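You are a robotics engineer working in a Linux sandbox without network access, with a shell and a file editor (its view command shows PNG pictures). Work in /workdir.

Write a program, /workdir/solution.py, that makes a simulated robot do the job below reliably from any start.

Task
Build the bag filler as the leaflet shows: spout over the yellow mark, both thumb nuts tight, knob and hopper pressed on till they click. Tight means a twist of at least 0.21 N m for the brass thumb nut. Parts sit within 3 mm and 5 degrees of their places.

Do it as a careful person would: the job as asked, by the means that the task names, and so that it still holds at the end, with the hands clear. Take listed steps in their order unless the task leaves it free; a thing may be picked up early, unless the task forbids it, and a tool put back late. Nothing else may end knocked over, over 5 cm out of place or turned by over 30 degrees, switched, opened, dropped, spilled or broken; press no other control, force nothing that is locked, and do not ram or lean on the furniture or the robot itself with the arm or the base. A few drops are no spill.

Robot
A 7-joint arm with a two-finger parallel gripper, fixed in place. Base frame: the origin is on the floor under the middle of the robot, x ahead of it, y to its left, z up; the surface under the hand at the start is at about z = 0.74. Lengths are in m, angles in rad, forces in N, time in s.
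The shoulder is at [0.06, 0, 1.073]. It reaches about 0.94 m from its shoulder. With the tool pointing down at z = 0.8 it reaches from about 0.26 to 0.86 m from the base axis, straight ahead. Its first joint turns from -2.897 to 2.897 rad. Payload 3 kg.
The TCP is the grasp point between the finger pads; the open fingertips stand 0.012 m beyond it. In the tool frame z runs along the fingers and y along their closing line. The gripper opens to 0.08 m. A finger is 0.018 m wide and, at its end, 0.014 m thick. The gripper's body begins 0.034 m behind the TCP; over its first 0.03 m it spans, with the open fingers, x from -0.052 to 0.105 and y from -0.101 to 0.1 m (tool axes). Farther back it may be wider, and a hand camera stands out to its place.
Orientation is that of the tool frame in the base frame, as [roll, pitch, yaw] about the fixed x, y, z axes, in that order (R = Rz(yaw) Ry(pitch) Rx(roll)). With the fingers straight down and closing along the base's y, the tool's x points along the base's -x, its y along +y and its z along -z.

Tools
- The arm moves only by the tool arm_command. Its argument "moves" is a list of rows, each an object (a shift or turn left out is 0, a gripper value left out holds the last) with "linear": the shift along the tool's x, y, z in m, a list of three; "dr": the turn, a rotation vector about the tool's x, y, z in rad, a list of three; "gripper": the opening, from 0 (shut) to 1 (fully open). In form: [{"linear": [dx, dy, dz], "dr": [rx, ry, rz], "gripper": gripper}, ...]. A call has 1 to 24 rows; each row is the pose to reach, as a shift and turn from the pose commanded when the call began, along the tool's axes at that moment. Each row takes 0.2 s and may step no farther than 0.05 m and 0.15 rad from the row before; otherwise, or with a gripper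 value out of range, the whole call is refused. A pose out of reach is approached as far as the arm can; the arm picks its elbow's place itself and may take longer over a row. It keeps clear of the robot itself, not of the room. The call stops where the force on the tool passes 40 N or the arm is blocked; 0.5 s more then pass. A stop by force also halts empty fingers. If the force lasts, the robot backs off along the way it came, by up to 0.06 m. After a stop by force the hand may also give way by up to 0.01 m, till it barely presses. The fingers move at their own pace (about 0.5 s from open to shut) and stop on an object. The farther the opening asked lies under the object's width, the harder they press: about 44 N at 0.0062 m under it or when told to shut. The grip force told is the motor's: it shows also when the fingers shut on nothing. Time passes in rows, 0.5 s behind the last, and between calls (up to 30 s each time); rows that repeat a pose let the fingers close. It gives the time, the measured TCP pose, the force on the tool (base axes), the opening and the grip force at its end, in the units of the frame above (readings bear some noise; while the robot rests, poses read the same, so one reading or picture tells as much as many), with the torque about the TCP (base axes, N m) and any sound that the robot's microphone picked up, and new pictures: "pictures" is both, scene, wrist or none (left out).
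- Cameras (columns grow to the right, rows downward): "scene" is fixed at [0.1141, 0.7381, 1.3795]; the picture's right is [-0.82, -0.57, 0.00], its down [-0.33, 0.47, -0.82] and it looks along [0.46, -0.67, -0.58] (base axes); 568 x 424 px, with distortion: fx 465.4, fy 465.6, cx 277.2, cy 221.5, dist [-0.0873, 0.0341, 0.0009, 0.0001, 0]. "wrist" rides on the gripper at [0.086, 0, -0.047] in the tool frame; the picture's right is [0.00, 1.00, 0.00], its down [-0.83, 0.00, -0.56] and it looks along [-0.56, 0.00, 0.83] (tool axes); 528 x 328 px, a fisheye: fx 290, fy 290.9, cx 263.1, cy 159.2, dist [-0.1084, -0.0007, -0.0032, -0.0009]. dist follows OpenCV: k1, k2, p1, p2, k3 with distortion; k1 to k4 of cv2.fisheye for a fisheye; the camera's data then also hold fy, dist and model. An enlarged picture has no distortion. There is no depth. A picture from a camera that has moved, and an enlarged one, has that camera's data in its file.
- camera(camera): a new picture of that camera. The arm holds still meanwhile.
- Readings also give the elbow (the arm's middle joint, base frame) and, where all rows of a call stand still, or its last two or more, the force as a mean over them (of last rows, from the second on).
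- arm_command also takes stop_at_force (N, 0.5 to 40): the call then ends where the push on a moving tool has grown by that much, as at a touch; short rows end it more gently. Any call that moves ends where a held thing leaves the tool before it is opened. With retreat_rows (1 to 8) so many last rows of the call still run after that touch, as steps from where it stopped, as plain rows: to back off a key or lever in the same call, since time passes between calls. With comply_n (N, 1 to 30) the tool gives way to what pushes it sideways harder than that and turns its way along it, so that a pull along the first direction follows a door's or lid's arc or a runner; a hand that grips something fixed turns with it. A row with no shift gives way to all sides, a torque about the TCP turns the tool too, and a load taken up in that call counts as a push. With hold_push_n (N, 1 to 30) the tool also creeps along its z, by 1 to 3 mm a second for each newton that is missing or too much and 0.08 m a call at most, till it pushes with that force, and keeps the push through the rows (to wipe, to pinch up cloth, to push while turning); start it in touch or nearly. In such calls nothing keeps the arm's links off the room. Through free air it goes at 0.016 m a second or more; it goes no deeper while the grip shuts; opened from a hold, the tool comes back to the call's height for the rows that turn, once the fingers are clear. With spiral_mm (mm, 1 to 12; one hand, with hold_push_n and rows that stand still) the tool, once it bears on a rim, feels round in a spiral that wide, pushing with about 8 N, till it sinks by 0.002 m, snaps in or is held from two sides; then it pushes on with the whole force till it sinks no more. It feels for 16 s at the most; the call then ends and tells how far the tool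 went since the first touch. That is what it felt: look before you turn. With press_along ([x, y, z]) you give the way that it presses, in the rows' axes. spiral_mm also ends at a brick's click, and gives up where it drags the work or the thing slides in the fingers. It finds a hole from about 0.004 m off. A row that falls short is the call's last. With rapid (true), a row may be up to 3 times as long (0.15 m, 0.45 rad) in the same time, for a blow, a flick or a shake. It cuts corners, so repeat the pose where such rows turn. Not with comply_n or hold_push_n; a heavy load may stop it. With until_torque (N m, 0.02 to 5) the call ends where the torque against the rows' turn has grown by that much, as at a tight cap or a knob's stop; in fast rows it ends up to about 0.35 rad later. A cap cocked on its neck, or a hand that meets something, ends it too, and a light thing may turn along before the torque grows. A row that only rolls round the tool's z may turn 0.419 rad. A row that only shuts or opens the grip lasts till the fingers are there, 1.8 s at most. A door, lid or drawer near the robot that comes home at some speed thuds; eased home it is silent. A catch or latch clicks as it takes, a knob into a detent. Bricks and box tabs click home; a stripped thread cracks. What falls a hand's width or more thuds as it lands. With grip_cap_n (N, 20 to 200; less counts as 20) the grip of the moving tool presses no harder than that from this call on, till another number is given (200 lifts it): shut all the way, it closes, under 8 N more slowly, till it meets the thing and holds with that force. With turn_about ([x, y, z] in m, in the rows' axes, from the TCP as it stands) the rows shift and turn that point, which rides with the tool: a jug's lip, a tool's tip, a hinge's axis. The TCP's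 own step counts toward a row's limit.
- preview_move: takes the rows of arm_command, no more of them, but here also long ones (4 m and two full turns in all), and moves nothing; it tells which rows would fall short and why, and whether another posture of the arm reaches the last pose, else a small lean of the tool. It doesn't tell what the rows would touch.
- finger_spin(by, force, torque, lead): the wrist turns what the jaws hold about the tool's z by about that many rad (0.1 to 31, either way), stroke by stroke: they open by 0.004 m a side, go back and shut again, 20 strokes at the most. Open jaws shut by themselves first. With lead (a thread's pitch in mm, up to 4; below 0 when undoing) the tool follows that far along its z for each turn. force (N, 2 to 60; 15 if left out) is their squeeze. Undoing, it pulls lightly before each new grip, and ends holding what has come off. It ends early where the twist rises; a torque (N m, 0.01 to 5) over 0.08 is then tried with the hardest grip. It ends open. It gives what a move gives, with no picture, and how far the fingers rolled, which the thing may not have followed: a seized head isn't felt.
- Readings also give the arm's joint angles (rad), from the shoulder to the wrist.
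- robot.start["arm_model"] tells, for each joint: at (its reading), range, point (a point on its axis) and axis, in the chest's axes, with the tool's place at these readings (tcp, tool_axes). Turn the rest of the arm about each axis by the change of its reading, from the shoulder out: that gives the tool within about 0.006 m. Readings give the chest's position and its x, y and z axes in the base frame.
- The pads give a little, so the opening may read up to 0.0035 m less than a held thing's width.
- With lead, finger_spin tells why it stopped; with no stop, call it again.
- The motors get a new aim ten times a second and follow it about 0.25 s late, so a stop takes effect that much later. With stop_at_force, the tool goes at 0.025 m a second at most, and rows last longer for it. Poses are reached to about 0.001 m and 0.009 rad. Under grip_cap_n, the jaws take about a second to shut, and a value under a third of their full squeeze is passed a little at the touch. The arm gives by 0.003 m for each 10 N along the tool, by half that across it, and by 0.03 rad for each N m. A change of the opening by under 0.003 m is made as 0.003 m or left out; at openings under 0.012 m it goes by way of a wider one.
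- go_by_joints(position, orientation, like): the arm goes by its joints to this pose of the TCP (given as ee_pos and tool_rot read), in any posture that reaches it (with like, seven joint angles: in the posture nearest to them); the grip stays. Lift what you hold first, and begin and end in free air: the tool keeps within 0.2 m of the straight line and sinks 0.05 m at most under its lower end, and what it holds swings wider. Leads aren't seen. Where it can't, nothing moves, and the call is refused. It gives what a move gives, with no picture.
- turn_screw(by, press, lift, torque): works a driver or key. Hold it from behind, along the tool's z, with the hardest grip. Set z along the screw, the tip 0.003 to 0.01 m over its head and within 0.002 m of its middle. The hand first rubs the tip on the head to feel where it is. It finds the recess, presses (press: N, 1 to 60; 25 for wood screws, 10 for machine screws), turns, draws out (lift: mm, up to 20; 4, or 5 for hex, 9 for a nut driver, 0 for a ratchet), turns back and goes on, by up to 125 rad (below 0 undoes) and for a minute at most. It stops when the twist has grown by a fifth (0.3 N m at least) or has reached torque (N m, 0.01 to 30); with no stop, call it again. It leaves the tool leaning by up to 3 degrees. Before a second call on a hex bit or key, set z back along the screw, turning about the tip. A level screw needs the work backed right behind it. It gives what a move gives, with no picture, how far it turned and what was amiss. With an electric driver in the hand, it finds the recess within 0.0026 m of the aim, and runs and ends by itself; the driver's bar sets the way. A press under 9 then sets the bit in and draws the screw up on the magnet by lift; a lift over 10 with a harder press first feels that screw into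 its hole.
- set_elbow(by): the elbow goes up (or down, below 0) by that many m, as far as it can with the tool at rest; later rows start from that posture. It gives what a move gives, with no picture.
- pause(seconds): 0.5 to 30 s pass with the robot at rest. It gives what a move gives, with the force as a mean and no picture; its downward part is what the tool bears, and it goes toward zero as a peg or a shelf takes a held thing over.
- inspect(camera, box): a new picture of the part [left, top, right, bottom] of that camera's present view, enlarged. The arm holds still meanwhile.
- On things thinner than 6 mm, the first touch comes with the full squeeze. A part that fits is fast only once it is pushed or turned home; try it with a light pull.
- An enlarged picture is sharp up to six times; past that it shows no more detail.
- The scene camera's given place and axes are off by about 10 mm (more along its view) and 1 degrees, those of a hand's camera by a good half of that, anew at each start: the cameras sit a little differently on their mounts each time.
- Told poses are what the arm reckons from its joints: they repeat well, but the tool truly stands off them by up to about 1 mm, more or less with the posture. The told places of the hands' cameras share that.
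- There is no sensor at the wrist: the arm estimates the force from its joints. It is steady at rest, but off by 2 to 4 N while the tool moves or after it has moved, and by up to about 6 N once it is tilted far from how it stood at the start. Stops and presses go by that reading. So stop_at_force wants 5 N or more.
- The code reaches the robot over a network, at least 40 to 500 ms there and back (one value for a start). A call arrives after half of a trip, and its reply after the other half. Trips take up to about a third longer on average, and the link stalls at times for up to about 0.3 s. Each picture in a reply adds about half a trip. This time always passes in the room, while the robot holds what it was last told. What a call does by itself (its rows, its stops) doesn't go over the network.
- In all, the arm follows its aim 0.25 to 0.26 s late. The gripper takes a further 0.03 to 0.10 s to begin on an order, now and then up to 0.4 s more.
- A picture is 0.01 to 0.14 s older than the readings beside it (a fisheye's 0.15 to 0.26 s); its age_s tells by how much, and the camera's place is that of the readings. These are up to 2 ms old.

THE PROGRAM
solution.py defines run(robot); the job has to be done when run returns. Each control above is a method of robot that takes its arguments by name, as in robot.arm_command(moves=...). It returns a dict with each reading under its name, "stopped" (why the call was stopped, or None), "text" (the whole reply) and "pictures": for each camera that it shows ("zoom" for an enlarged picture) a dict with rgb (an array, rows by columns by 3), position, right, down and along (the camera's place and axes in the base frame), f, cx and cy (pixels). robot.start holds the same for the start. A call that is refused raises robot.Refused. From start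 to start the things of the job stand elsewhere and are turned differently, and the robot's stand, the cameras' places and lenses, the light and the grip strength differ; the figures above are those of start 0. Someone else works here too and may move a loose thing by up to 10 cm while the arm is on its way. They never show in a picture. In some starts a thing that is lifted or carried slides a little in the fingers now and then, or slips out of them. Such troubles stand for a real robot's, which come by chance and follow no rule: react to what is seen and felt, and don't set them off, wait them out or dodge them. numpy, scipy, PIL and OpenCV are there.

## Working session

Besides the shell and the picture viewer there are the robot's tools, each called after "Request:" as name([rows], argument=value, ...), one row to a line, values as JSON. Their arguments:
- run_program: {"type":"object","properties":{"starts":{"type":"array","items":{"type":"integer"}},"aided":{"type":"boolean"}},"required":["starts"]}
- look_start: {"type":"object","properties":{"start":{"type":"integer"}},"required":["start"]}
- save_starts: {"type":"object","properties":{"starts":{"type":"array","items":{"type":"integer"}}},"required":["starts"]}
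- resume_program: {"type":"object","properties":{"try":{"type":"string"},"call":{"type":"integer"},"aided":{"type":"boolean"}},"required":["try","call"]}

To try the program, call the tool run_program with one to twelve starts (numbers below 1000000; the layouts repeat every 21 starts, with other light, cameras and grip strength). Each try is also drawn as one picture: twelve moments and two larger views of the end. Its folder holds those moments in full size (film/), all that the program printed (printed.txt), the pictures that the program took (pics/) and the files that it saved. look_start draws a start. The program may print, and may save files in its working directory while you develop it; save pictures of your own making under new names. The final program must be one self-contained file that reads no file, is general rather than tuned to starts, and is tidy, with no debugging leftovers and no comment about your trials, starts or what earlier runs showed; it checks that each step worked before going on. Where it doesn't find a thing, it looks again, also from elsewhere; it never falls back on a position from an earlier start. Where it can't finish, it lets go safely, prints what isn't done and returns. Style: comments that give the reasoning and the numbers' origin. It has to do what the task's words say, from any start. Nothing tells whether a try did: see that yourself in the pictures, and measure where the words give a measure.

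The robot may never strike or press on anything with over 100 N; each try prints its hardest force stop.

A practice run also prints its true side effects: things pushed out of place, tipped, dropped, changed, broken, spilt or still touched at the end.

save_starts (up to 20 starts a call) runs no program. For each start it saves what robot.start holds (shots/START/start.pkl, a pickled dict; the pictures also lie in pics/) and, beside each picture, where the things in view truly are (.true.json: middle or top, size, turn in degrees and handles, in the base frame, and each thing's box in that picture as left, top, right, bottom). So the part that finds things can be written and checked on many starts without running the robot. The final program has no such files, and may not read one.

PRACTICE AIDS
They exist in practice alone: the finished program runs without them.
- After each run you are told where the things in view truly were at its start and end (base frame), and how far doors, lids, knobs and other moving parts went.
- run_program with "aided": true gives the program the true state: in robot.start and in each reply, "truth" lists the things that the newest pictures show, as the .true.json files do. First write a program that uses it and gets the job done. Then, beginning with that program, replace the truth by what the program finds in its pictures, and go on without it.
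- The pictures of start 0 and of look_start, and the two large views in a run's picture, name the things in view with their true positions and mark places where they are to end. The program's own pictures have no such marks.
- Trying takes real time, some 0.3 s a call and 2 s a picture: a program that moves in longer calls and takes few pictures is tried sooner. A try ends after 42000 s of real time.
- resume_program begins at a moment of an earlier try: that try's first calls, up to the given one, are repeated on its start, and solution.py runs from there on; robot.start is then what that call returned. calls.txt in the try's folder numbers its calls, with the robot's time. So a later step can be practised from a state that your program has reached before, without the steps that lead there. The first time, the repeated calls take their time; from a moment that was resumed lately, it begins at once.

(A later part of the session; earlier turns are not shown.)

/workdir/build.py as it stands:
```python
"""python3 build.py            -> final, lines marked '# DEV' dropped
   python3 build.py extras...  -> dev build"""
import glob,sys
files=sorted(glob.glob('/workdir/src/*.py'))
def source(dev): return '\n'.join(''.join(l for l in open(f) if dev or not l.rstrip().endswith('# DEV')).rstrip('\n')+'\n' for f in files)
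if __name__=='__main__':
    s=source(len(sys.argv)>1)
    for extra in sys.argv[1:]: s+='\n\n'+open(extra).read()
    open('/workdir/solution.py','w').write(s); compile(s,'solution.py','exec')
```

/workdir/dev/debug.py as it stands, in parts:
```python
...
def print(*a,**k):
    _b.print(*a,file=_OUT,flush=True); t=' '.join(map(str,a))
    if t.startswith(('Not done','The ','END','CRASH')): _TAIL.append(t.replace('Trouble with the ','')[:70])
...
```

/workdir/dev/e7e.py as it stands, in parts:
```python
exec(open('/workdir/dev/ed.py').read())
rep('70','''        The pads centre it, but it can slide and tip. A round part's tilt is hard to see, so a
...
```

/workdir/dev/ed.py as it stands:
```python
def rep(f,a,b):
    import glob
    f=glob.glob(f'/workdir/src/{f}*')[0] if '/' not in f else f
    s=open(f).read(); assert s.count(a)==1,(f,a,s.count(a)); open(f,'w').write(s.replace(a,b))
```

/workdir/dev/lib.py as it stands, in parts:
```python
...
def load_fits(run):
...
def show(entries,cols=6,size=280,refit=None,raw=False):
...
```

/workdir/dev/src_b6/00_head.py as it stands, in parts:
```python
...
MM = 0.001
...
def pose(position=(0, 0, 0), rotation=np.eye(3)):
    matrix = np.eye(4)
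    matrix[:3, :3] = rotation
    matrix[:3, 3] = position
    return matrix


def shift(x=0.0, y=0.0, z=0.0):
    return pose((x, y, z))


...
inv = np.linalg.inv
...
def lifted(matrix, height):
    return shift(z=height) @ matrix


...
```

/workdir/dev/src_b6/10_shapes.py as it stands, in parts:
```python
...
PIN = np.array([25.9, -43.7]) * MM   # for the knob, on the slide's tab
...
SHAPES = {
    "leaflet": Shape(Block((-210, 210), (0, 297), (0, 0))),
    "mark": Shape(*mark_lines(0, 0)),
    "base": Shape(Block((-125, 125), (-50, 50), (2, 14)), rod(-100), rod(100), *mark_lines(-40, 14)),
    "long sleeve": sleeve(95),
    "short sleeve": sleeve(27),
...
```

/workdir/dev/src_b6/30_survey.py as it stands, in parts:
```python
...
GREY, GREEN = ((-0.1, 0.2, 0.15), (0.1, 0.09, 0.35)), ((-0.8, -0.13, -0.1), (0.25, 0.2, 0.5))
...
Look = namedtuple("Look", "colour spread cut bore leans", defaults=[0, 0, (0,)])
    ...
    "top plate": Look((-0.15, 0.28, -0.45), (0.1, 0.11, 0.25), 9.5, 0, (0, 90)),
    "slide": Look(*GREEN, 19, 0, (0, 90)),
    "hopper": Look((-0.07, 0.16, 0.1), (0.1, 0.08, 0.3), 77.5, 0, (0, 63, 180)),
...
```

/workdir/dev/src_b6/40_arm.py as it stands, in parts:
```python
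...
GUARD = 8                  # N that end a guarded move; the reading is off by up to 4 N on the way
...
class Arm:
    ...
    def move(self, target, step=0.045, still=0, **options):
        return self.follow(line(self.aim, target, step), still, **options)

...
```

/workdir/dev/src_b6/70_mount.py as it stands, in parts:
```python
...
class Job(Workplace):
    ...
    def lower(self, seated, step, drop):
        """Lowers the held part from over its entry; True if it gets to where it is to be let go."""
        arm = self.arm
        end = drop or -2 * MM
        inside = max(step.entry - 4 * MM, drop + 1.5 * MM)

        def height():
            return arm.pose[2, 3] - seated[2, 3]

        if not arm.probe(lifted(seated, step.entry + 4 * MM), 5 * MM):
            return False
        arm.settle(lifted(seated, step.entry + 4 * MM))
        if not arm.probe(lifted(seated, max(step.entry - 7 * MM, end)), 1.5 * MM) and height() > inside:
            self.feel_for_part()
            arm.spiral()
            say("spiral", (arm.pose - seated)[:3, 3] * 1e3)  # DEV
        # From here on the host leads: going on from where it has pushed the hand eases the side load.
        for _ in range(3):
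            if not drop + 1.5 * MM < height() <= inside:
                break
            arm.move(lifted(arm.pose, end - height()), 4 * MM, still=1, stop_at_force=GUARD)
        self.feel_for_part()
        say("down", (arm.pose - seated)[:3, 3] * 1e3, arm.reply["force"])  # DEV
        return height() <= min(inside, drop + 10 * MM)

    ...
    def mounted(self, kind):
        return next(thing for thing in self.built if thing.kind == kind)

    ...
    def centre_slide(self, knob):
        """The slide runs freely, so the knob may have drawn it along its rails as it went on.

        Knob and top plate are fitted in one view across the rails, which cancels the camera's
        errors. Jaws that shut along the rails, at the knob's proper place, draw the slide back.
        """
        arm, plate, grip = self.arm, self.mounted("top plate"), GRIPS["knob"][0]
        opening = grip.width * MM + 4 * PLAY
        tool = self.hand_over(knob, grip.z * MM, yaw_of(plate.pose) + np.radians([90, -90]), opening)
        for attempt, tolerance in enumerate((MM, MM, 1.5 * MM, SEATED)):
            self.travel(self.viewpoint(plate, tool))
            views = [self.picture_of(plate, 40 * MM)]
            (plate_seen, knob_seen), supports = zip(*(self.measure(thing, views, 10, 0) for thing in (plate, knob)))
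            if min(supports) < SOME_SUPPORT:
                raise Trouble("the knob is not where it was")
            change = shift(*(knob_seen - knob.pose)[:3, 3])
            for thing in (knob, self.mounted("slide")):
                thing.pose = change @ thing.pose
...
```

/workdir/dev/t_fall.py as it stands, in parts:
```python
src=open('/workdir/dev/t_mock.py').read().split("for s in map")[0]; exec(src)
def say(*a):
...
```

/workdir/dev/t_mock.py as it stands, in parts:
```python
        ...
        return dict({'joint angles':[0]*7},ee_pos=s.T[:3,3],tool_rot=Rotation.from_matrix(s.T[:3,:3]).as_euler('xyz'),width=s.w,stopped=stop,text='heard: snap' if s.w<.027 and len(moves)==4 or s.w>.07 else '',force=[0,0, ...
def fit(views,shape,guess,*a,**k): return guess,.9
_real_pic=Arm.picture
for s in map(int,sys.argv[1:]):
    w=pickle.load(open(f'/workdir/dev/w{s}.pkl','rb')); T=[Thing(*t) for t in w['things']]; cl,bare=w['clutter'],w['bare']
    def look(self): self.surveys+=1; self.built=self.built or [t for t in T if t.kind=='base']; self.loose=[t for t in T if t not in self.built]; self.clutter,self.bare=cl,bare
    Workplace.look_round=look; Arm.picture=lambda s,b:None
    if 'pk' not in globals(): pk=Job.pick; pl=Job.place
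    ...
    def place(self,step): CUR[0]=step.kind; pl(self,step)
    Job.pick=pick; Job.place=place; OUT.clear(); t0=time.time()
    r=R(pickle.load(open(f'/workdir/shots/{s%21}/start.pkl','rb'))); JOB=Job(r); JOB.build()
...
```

```bash
cd /workdir && c() { cut -c1-190; }; echo 66; awk '/^SHORT/{f=1} /^SLIDE/{exit} f' runs/022_start66/log.txt | c; echo 78; awk '/^BED/{f=1} /^SHORT/{exit} f' runs/022_start78/log.txt | c; echo 79; awk '/^SPOUT/{f=1} /^SHORT/{exit} f' runs/022_start79/log.txt | c; echo 74; grep -B5 -A4 'Trouble with the short' runs/022_start74/log.txt | c;  echo 71; grep -B5 -A14 'Trouble with the bed' runs/022_start71/log.txt | c
```

```text
66
SHORT SLEEVE call 165 sim 384 cpu 132 real 2216
   plan 0.721 [-0.0 -0.0] 0 652 [0.0 0.0 27.0] 0 #63
   look base [-0.1 -0.8 -0.7 0.0 0.0 -4.1] 0.911 #64
   host [0.1 -0.0 -0.0 0.0 0.0 0.5] #65
   hover [0.3 -0.6 -0.4] 0.907 0.748 0 #66
     > 175 arm_command stopped in row 5: FORCE
     > 176 arm_command stopped in row 3: FORCE
Trouble with the short sleeve: the fingers did not get round the short sleeve.
SURVEY call 215 sim 485 cpu 211 real 2614 [1.8 5.1 -3.3 -7.0 2.9 3.5] top[829 -57 745]r1.5 hop[447 -534 779]r1.8 lid[189 -485 756]r1.7 nut[584 -389 748]r1.8 nut[653 -263 748]r1.8 kno[310 -53
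SHORT SLEEVE call 215 sim 485 cpu 211 real 2614
   plan 0.769 [0.0 -0.0] 0 654 [0.0 0.0 27.0] 0 #67
   look base [0.1 -0.3 -0.6 0.0 0.0 -3.6] 0.907 #68
   host [0.1 0.2 -0.0 0.0 0.0 0.6] #69
   hover [-0.0 -0.4 -0.1] 0.884 0.748 0 #70
   grip 18 43.7 [0.7 -1.0 0.5] [0.5 -0.4 -0.1 -5.6 -2.0 -6.0] #71
   first [-0.1 -0.4 0.1 -0.0 -0.5 0.0] 0.769 0.382 #75
   slide [-0.1 -0.4 -0.2 0.0 -0.8 0.0] 0.765 0.487 #79
     > 237 arm_command stopped in row 5: FORCE
   down [-0.0 -0.3 -0.2] [-1.2 -0.2 2.8] #79
   look short sleeve [-0.7 -0.2 -0.8 -0.0 -0.0 -0.0] 0.865 #80
   check [-0.3 0.5 -0.0 -0.0 -0.0 -0.0] #81
SHORT SLEEVE call 242 sim 569 cpu 221 real 2916
   plan 0.72 [-0.0 -0.0] 0 657 [0.0 0.0 27.0] 0 #81
   look base [-0.3 -0.8 -1.1 0.0 0.0 -5.7] 0.906 #82
   host [0.1 0.3 -0.0 0.0 0.0 1.1] #83
   hover [0.3 -0.7 -0.5] 0.907 0.74 0 #84
   grip 19 44.1 [-0.8 0.5 -0.5] [-0.3 -0.3 -0.0 -2.6 6.0 3.0] #85
   first [-0.3 -0.6 0.1 -0.0 -0.5 -0.0] 0.767 0.722 #89
   slide [-0.1 0.2 0.1 -0.0 -0.7 -0.0] 0.725 0.28 #93
     > 263 arm_command stops so far: 1, the hardest at 40 N | stopped in row 14: the force on the tool passed its limit at 40 N (the readings are from after the stop); the commanded pose is 
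   down [0.1 0.2 -0.1] [-0.9 0.4 1.6] #93
   look short sleeve [-0.2 -0.9 -0.4 0.0 0.0 -0.0] 0.884 #94
   check [0.1 -0.5 -0.0 -0.0 0.0 -0.0] #95
78
BED call 110 sim 231 cpu 109 real 1543
   plan 1.74 [-10.0 -10.0] 0 708 [35.0 0.0 14.9] 0 #27
   look base [0.8 -0.2 -2.7 -0.0 -0.0 -1.5] 0.91 #28
   host [0.2 -0.2 -0.0 -0.0 -0.0 -0.8] #29
   hover [-0.2 -0.0 -0.5] 0.924 0.74 8.54e-07 #30
   grip 55.8 52.5 [0.3 -1.0 0.1] [-0.3 -0.7 0.1 0.3 1.5 -7.1] #31
   first [-0.7 0.0 0.4 0.0 -2.9 3.6] 0.734 1.26 #35
   slide [0.4 -0.3 0.0 0.0 2.5 0.7] 0.862 0.617 #39
     > 131 arm_command stopped in row 5: FORCE
     > 132 arm_command stopped in row 2: FORCE
     > 133 arm_command stopped in row 2: FORCE
   down [-0.1 -0.1 46.0] [-3.4 -1.9 -0.8] #39
   look base [0.5 -0.0 -1.5 -0.0 -0.0 -4.1] 0.872 #40
   host [-0.1 0.1 -0.0 -0.0 -0.0 -2.0] #41
   slide [0.7 -0.5 0.5 0.0 1.1 -1.1] 0.875 1.02 #45
     > 143 arm_command stopped in row 8: FORCE
   down [-0.0 -0.2 61.5] [-1.0 -4.2 4.7] #45
   look base [0.5 -0.3 -1.5 -0.0 -0.0 -2.7] 0.844 #46
   host [-0.0 -0.1 -0.0 -0.0 0.0 -1.5] #47
   slide [0.7 -0.4 0.3 0.0 -22.8 -1.3] 0.899 4.02 #52
   slide [0.0 -0.0 0.1 0.0 0.3 -1.5] 0.902 0.242 #56
     > 156 arm_command stopped in row 9: FORCE
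     > 158 arm_command stopped in row 6: FORCE
     > 159 arm_command stopped in row 2: FORCE
     > 160 arm_command stopped in row 2: FORCE
   down [0.4 -0.5 44.5] [-0.5 -1.5 -2.3] #56
Trouble with the bed: the bed does not go on.
   untwist [41.9 -3.5 111.9 188.5 2.3 162.1 -1.7] [155.1 -3.5 0.0 188.5 0.0 162.1 0.6] [69.4 480.8 1131.6] [-0.5 -34.0 -94.0] #56
     > 172 go_by_joints 
   untwisted 1 [110.7 -1.9 44.2 188.5 0.5 162.1 0.2] #56
SURVEY call 205 sim 391 cpu 191 real 2360 [-0.6 2.0 -3.6 15.5 0.7 -6.7] bed[190 336 748]r1.5 top[99 799 745]r1.6 hop[621 573 779]r1.6 lid[409 280 756]r1.7 spo[643 455 760]r1.7 nut[542 376 74
BED call 205 sim 391 cpu 191 real 2360
   plan 0.453 [0.0 -0.0] 0 295 [20.0 0.0 13.5] 0 #56
   look base [0.7 0.0 -2.7 -0.0 -0.0 0.9] 0.912 #57
   host [0.1 0.0 -0.0 -0.0 -0.0 1.4] #58
   hover [-0.1 0.6 -0.3] 0.974 0.74 0 #59
   grip 55.8 52.5 [-1.8 0.1 -1.1] [-0.0 0.4 -0.1 3.6 2.0 9.0] #60
   first [0.1 -0.3 0.1 -0.0 -1.3 -5.7] 0.913 1.18 #64
   slide [-0.6 -0.2 2.4 0.0 -67.2 1.8] 0.923 11.8 #69
   slide [0.2 0.2 -0.1 -0.0 -0.3 0.0] 0.886 0.346 #73
   down [-0.2 0.0 -0.1] [-2.8 -0.8 2.6] #73
   look bed [0.1 -0.3 -0.9 -0.0 0.0 5.8] 0.909 #74
   check [-0.4 -0.2 -0.0 -0.0 0.0 4.4] #75
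SPOUT call 232 sim 468 cpu 197 real 2640
   plan 3.04 [-30.0 -30.0] 12.8 679 [0.0 -0.0 46.5] 0 #75
   look bed [-0.4 -0.5 -0.5 -0.0 -0.0 5.6] 0.893 #76
   host [-0.5 -1.3 -0.0 -0.0 0.0 5.9] #77
   hover [-10.8 11.3 9.7] 0.101 0.74 0 #78
Trouble with the spout: the spout is not where it was seen.
SURVEY call 275 sim 546 cpu 252 real 2918 [-0.6 2.0 -3.6 15.5 0.7 -6.7] top[99 799 745]r1.7 hop[621 573 779]r1.7 lid[409 280 756]r1.8 spo[603 367 760]r1.7 nut[542 376 748]r1.9 nut[338 649 74
SPOUT call 275 sim 546 cpu 252 real 2918
   plan 2.92 [30.0 30.0] 12.8 640 [-0.0 0.0 46.5] 0 #78
   look bed [0.4 0.3 -0.6 0.0 -0.0 2.6] 0.953 #79
   host [0.4 0.3 -0.0 0.0 -0.0 2.8] #80
   hover [0.2 0.2 0.1] 0.94 0.74 8.54e-07 #81
   grip 38.2 51.5 [-1.3 -0.2 0.2] [0.1 -1.0 -0.1 3.5 -3.6 8.9] #82
   first [0.3 -0.1 -0.1 -0.0 0.0 -0.0] 0.66 0.332 #86
   slide [-0.4 0.0 -0.2 -0.0 -0.4 -0.0] 0.532 0.449 #90
   down [-0.0 0.1 13.2] [-1.5 0.1 0.8] #90
   look spout [-0.0 0.4 -0.1 0.0 0.0 -0.0] 0.855 #91
   check [-0.1 0.6 -0.0 0.0 0.0 -0.0] #92
79
SPOUT call 132 sim 272 cpu 113 real 1666
   plan 2.95 [30.0 30.0] 12.8 669 [-0.0 -0.0 46.5] 0 #41
   look bed [0.1 -0.0 -0.4 0.0 -0.0 6.9] 0.942 #42
   host [0.1 -0.0 -0.0 0.0 0.0 7.0] #43
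   hover [-0.3 0.3 0.4] 0.904 0.74 0 #44
   grip 38.4 34.9 [-1.0 0.5 -0.6] [-0.1 0.3 0.2 0.6 -1.6 1.7] #45
   first [0.2 0.3 -0.2 -0.0 -0.7 -0.0] 0.905 0.435 #49
   slide [0.1 0.2 -0.3 -0.0 0.0 -0.0] 0.35 0.366 #53
Trouble with the spout: the spout is no longer as it was gripped.
     > 150 arm_command stopped in row 15: FORCE
     > 151 arm_command stopped in row 3: FORCE
SURVEY call 191 sim 383 cpu 191 real 2158 [0.5 -1.1 -4.6 -7.6 5.7 6.1] top[199 825 745]r1.6 hop[587 469 779]r1.7 lid[439 267 756]r1.8 spo[533 48 760]r1.8 nut[433 612 748]r1.8 nut[274 674 748
SPOUT call 191 sim 383 cpu 191 real 2158
   plan 2.93 [30.0 30.0] 12.8 467 [-0.0 -0.0 46.5] 0 #53
   look bed [-0.1 0.1 -0.4 0.0 0.0 3.2] 0.95 #54
   host [-0.1 0.1 -0.0 0.0 0.0 3.2] #55
   hover [-0.1 0.4 0.4] 0.907 0.74 0 #56
   grip 39 34.8 [0.2 0.2 -0.5] [-0.2 0.2 -0.6 1.3 -1.6 4.0] #57
   first [0.1 -0.2 0.1 -0.0 -1.5 -0.0] 0.958 0.287 #61
   slide [-0.6 0.6 -0.4 0.0 2.4 0.0] 0.962 0.908 #65
   down [-0.5 0.7 12.8] [0.3 0.1 -1.6] #65
   look spout [-0.1 -1.2 -0.2 -0.0 0.0 -0.0] 0.794 #66
   check [-0.1 -1.0 -0.0 -0.0 0.0 -0.0] #67
74
SHORT SLEEVE call 156 sim 329 cpu 135 real 1941
   plan 1.09 [-5.0 -5.0] 0 501 [0.0 0.0 27.0] 0 #55
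   look base [0.3 -0.4 0.0 -0.0 -0.0 -2.4] 0.881 #56
   host [0.3 -0.4 -0.0 -0.0 -0.0 -2.3] #57
   hover [-12.5 -11.3 2.1] 0.3 0.74 0 #58
Trouble with the short sleeve: the short sleeve is not where it was seen.
SURVEY call 200 sim 409 cpu 213 real 2293 [0.3 -3.5 -4.2 -8.1 4.1 6.9] top[221 646 745]r1.5 sli[567 357 756]r1.2 hop[809 344 779]r1.7 lid[701 166 756]r1.8 nut[359 517 748]r1.8 nut[468 124 74
SHORT SLEEVE call 200 sim 409 cpu 213 real 2293
   plan 0.723 [-0.0 -0.0] 0 533 [0.0 0.0 27.0] 0 #58
   look base [-0.1 0.2 -1.7 0.0 -0.0 -4.5] 0.893 #59
71
   host [-0.3 0.1 -0.0 0.0 0.0 -3.6] #29
   hover [-0.6 0.1 -0.7] 0.893 0.74 1.21e-06 #30
   grip 55.8 37.8 [-1.7 0.9 0.5] [-0.2 0.6 -0.0 -0.6 -2.0 -2.3] #31
   first [-0.2 0.2 0.4 0.0 1.2 1.3] 0.922 0.56 #35
     > 119 arm_command stopped in row 4: the held thing left the tool; the commanded pose is now the measured one
Trouble with the bed: the bed slipped out of the fingers.
SURVEY call 167 sim 379 cpu 194 real 2042 [-4.0 4.7 7.4 8.9 -3.0 -2.7] bed[668 328 748]r1.5 top[555 433 745]r1.6 sli[640 -71 756]r1.2 hop[801 -239 779]r1.7 lid[650 -219 756]r1.8 spo[679 -18 
BED call 167 sim 379 cpu 194 real 2042
   plan 0.606 [0.0 0.0] 0 631 [20.0 0.0 13.5] 0 #35
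   look base [0.6 0.2 -0.3 -0.0 0.0 -1.5] 0.811 #36
   host [0.5 0.1 -0.0 -0.0 0.0 -1.1] #37
   hover [0.2 -0.4 -0.2] 0.936 0.74 0 #38
   grip 55.8 38.1 [-0.8 1.0 0.5] [-0.2 -0.3 -0.2 1.6 0.0 1.0] #39
   first [-0.1 -0.2 0.3 0.0 -0.2 -1.3] 0.901 0.554 #43
   slide [-0.5 -0.2 0.2 -0.0 1.7 1.3] 0.862 0.717 #47
   down [0.2 0.0 0.0] [-0.9 1.1 2.6] #47
   look bed [0.3 -0.1 -0.7 0.0 0.0 1.8] 0.946 #48
   check [0.2 -0.6 -0.0 -0.0 0.0 1.7] #49
SPOUT call 193 sim 467 cpu 199 real 2365
   plan 2.98 [30.0 30.0] 12.8 634 [0.0 -0.0 46.5] 0 #49
```

```bash
cd /workdir && python3 - <<'EOF'
exec(open('/workdir/dev/ed.py').read())
rep('30','"slide": Look(*GREEN, 19, 0, (0, 90)),','"slide": Look(*GREEN, 17, 0, (0, 90)),   # the cut has to take in its tab')
EOF
sed -n '126,134p;152,161p' runs/022_start78/calls.txt | cut -c1-330; echo; sed -n '171,177p;258,265p' runs/022_start66/calls.txt | cut -c1-330; ls runs/022_start78/film runs/022_start66/film
```

```text
126 262.2 s arm_command
127 263.3 s arm_command
128 264.4 s arm_command
129 265.4 s arm_command
130 267.9 s arm_command
131 269.7 s arm_command
132 270.8 s arm_command
133 271.9 s arm_command
134 273.4 s arm_command
152 303.3 s arm_command
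153 304.4 s arm_command
154 305.5 s arm_command
155 306.6 s arm_command
156 308.9 s arm_command
157 310.6 s arm_command
158 312.4 s arm_command
159 313.5 s arm_command
160 314.6 s arm_command
161 316.3 s arm_command

171 402.5 s arm_command
172 403.8 s arm_command
173 405.2 s arm_command
174 406.5 s arm_command
175 408.4 s arm_command
176 409.9 s arm_command
177 411.5 s arm_command
258 604.9 s arm_command
259 606.3 s arm_command
260 607.6 s arm_command
261 609.0 s arm_command
262 611.7 s arm_command
263 615.4 s arm_command
264 617.1 s arm_command
265 618.7 s arm_command
runs/022_start66/film:
00_0s.png
01_42s.png
02_86s.png
03_158s.png
04_225s.png
05_322s.png
06_402s.png
07_578s.png
08_824s.png
09_1041s.png
10_1216s.png
11_1369s.png

runs/022_start78/film:
00_0s.png
01_34s.png
02_73s.png
03_154s.png
04_224s.png
05_312s.png
06_391s.png
07_581s.png
08_817s.png
09_1012s.png
10_1209s.png
11_1350s.png
```

```bash
cd /workdir && python3 - <<'EOF'
from PIL import Image
a=Image.open('runs/022_start78/film/05_312s.png'); b=Image.open('runs/022_start66/film/06_402s.png'); print(a.size)
M=Image.new('RGB',(a.width*2*3//2,a.height*3//2))
M.paste(a.resize((a.width*3//2,a.height*3//2),Image.LANCZOS),(0,0)); M.paste(b.resize((a.width*3//2,a.height*3//2),Image.LANCZOS),(a.width*3//2,0)); M.save('pics/n.png')
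EOF
cat > /tmp/v.py <<'EOF'
exec(open("/workdir/dev/lib.py").read())
es=[]
for r,idx in (('022_start78',(32,36,42,53)),('022_start66',(66,70)),('022_start79',(46,50))):
    L=load_fits(r); es+=[(r,i,L[i]) for i in idx]
show(es,cols=4,size=400)
EOF
OMP_NUM_THREADS=1 python3 /tmp/v.py; grep -A1 '> 263' runs/022_start66/log.txt | cut -c1-500; sed -n '/> 13[123] /p;/> 1[56][0-9] /p' runs/022_start78/log.txt
```

```text
(640, 400)
     > 263 arm_command stops so far: 1, the hardest at 40 N | stopped in row 14: the force on the tool passed its limit at 40 N (the readings are from after the stop); the commanded pose is now the measured one
   down [0.1 0.2 -0.1] [-0.9 0.4 1.6] #93
     > 131 arm_command stopped in row 5: FORCE
     > 132 arm_command stopped in row 2: FORCE
     > 133 arm_command stopped in row 2: FORCE
     > 156 arm_command stopped in row 9: FORCE
     > 158 arm_command stopped in row 6: FORCE
     > 159 arm_command stopped in row 2: FORCE
     > 160 arm_command stopped in row 2: FORCE
```

View /workdir/pics/n.png

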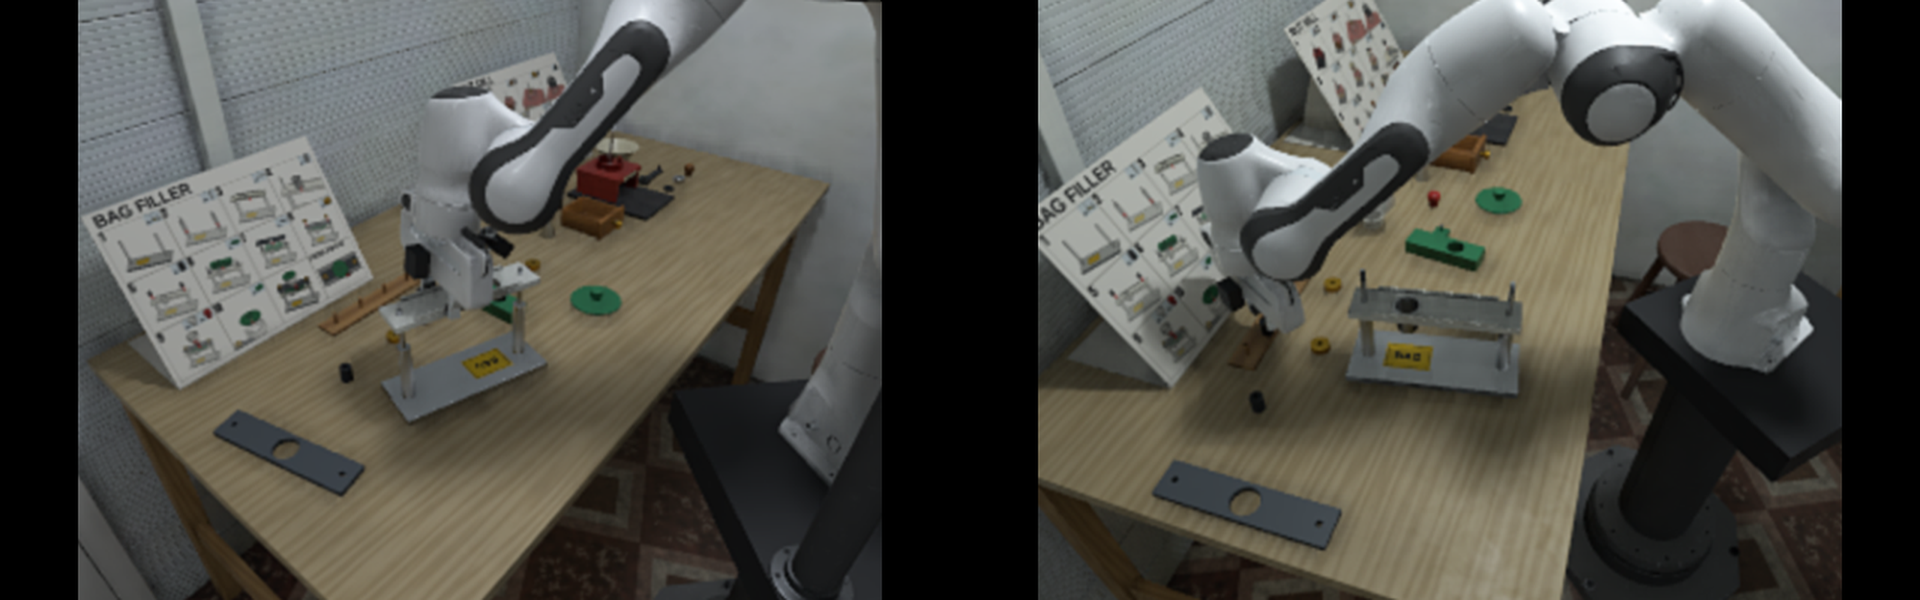

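View /workdir/pics/m.png

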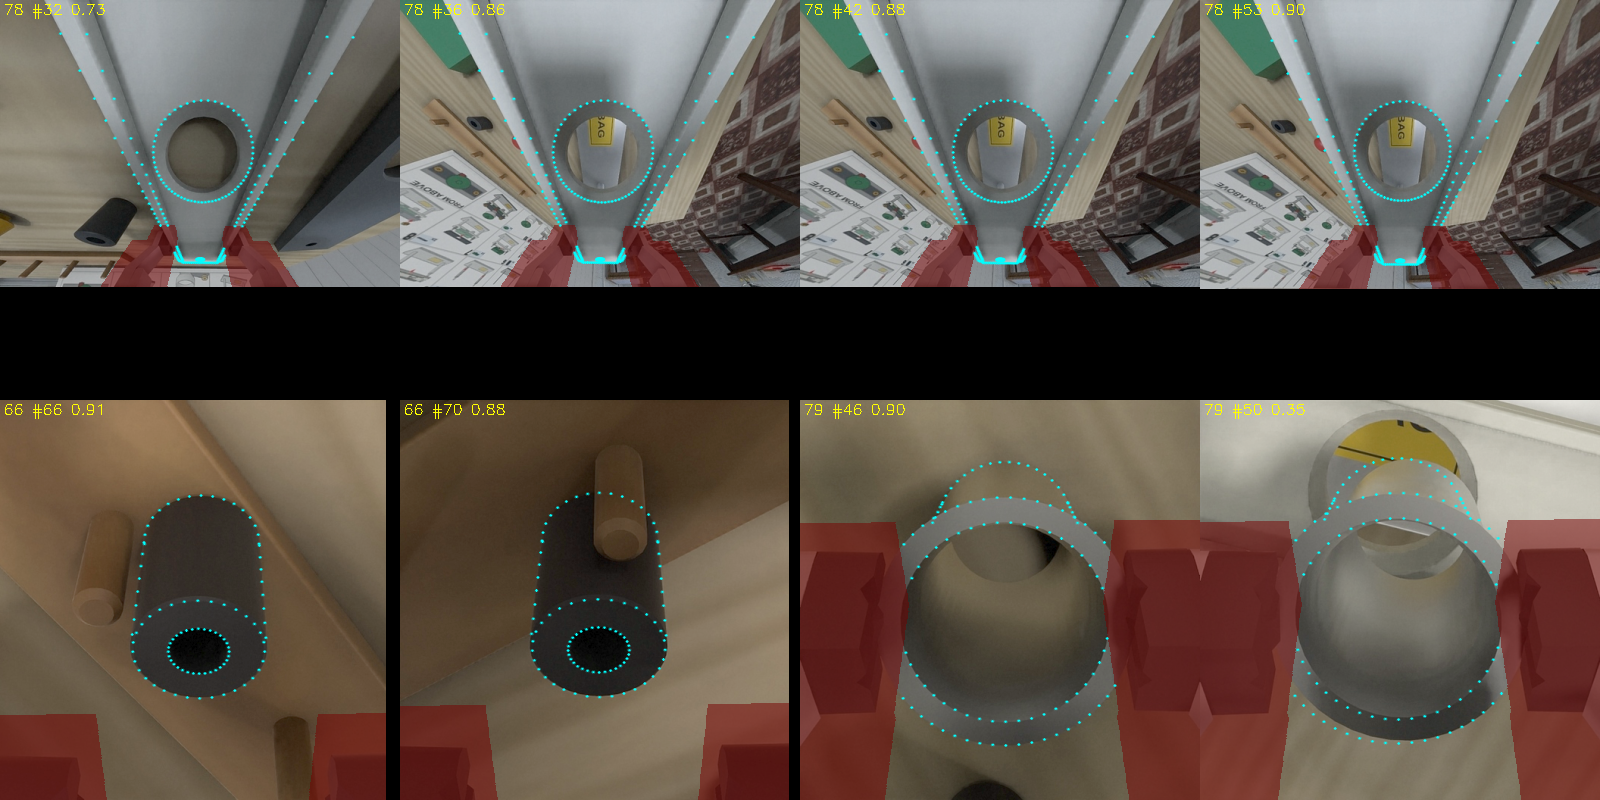

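```bash
cd /workdir && python3 - <<'EOF'
exec(open('/workdir/dev/ed.py').read())
rep('70','''            arm.move(lifted(arm.pose, end - height()), 4 * MM, still=1, stop_at_force=GUARD)
''','''            arm.move(lifted(arm.pose, end - height()), (4 if drop else 2.5) * MM, still=1, stop_at_force=GUARD)
''')
s=open('dev/t_mock.py').read()
s=s.replace("def fit(views,shape,guess,*a,**k): return guess,.9","""OFF=[]
def fit(views,shape,guess,*a,**k):
    if shape is SHAPES['knob'] and abs(a[0][0]-.01)<1e-9 and a[0][2]==0:
        pl_=JOB.mounted('top plate').pose; off=OFF.pop(0) if OFF else 0; OUT.append(f"view{np.round(inv(pl_)[:3,:3]@(JOB.arm.pose@JOB.arm.mount)[:3,2],1)}")
        return pl_@shift(PIN[0]+off,PIN[1],-.009),.9
    return guess,.9""").replace("OUT.clear();","OUT.clear(); OFF[:]=[.004,-.002];")
open('dev/t_mock.py','w').write(s)
EOF
(OMP_NUM_THREADS=1 python3 dev/t_mock.py 23 25 27 31 > /tmp/a.txt 2>&1 &  OMP_NUM_THREADS=1 python3 dev/t_mock.py 24 35 37 39 > /tmp/b.txt 2>&1; wait); cat /tmp/a.txt /tmp/b.txt | sed 's/ lon.*kno/ kno/'
```

```text
23 kno-5/-5 view[ 0.   0.6 -0.8] view[ 0.   0.6 -0.8] view[ 0.   0.6 -0.8] hop0/0 lid0/0 | left 0 calls 265 sim 630 gap 0.003 long sleeve carry 195 [ 22  14  28 131] (np.float64(0.018), 'bed') far 0.707 cpu 86 MB 105
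25 kno0/0 view[-0.   0.6 -0.8] view[-0.   0.6 -0.8] view[-0.   0.6 -0.8] hop0/0 lid0/0 | left 0 calls 282 sim 656 gap 0.0028 bed carry 208 [ 27  17  31 133] (np.float64(0.018), 'hopper') far 0.667 cpu 121 MB 106
27 kno-5/-5 view[ 0.   0.6 -0.8] view[ 0.   0.6 -0.8] view[ 0.   0.6 -0.8] hop0/0 lid0/0 | left 0 calls 267 sim 636 gap 0.0029 long sleeve carry 195 [ 13  12  30 140] (np.float64(0.018), 'bed') far 0.709 cpu 86 MB 107
31 kno0/0 view[-0.   0.6 -0.8] view[-0.   0.6 -0.8] view[-0.   0.6 -0.8] hop0/0 lid0/0 | left 0 calls 295 sim 686 gap 0.003 long sleeve carry 224 [ 19  34  27 144] (np.float64(0.018), 'bed') far 0.704 cpu 126 MB 107
24 kno0/0 view[-0.  -0.6 -0.8] view[-0.  -0.6 -0.8] view[-0.  -0.6 -0.8] hop0/0 lid0/0 | left 0 calls 267 sim 638 gap 0.003 long sleeve carry 201 [ 47  26  21 107] (np.float64(0.018), 'bed') far 0.694 cpu 84 MB 104
35 kno-10/-10 view[-0.   0.6 -0.8] view[-0.   0.6 -0.8] view[-0.   0.6 -0.8] hop-10/-10 lid0/0 | left 0 calls 267 sim 622 gap 0.0029 long sleeve carry 183 [  9  17  23 134] (np.float64(0.018), 'bed') far 0.714 cpu 85 MB 105
37 kno0/0 view[ 0.  -0.6 -0.8] view[ 0.  -0.6 -0.8] view[ 0.  -0.6 -0.8] hop0/0 lid0/0 | left 0 calls 267 sim 642 gap 0.0029 long sleeve carry 207 [ 15  21  37 134] (np.float64(0.018), 'bed') far 0.714 cpu 78 MB 105
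39 kno0/0 view[ 0.   0.6 -0.8] view[ 0.   0.6 -0.8] view[ 0.   0.6 -0.8] hop0/0 lid0/0 | left 0 calls 275 sim 642 gap 0.003 long sleeve carry 212 [ 28  21  30 133] (np.float64(0.018), 'bed') far 0.709 cpu 100 MB 108
```

```bash
cd /workdir && rm -rf dev/src_b6 && cp -r src dev/src_b6 && python3 build.py dev/debug.py && sed -i 's/enumerate((MM, MM, 1.5 \* MM, SEATED))/enumerate((0.4 * MM, MM, 1.5 * MM, SEATED))/' solution.py && grep -c 'enumerate((0.4' solution.py
df -h /workdir | tail -1
```

```text
1
/dev/vda        252G  8.1G   74G  10% /
```

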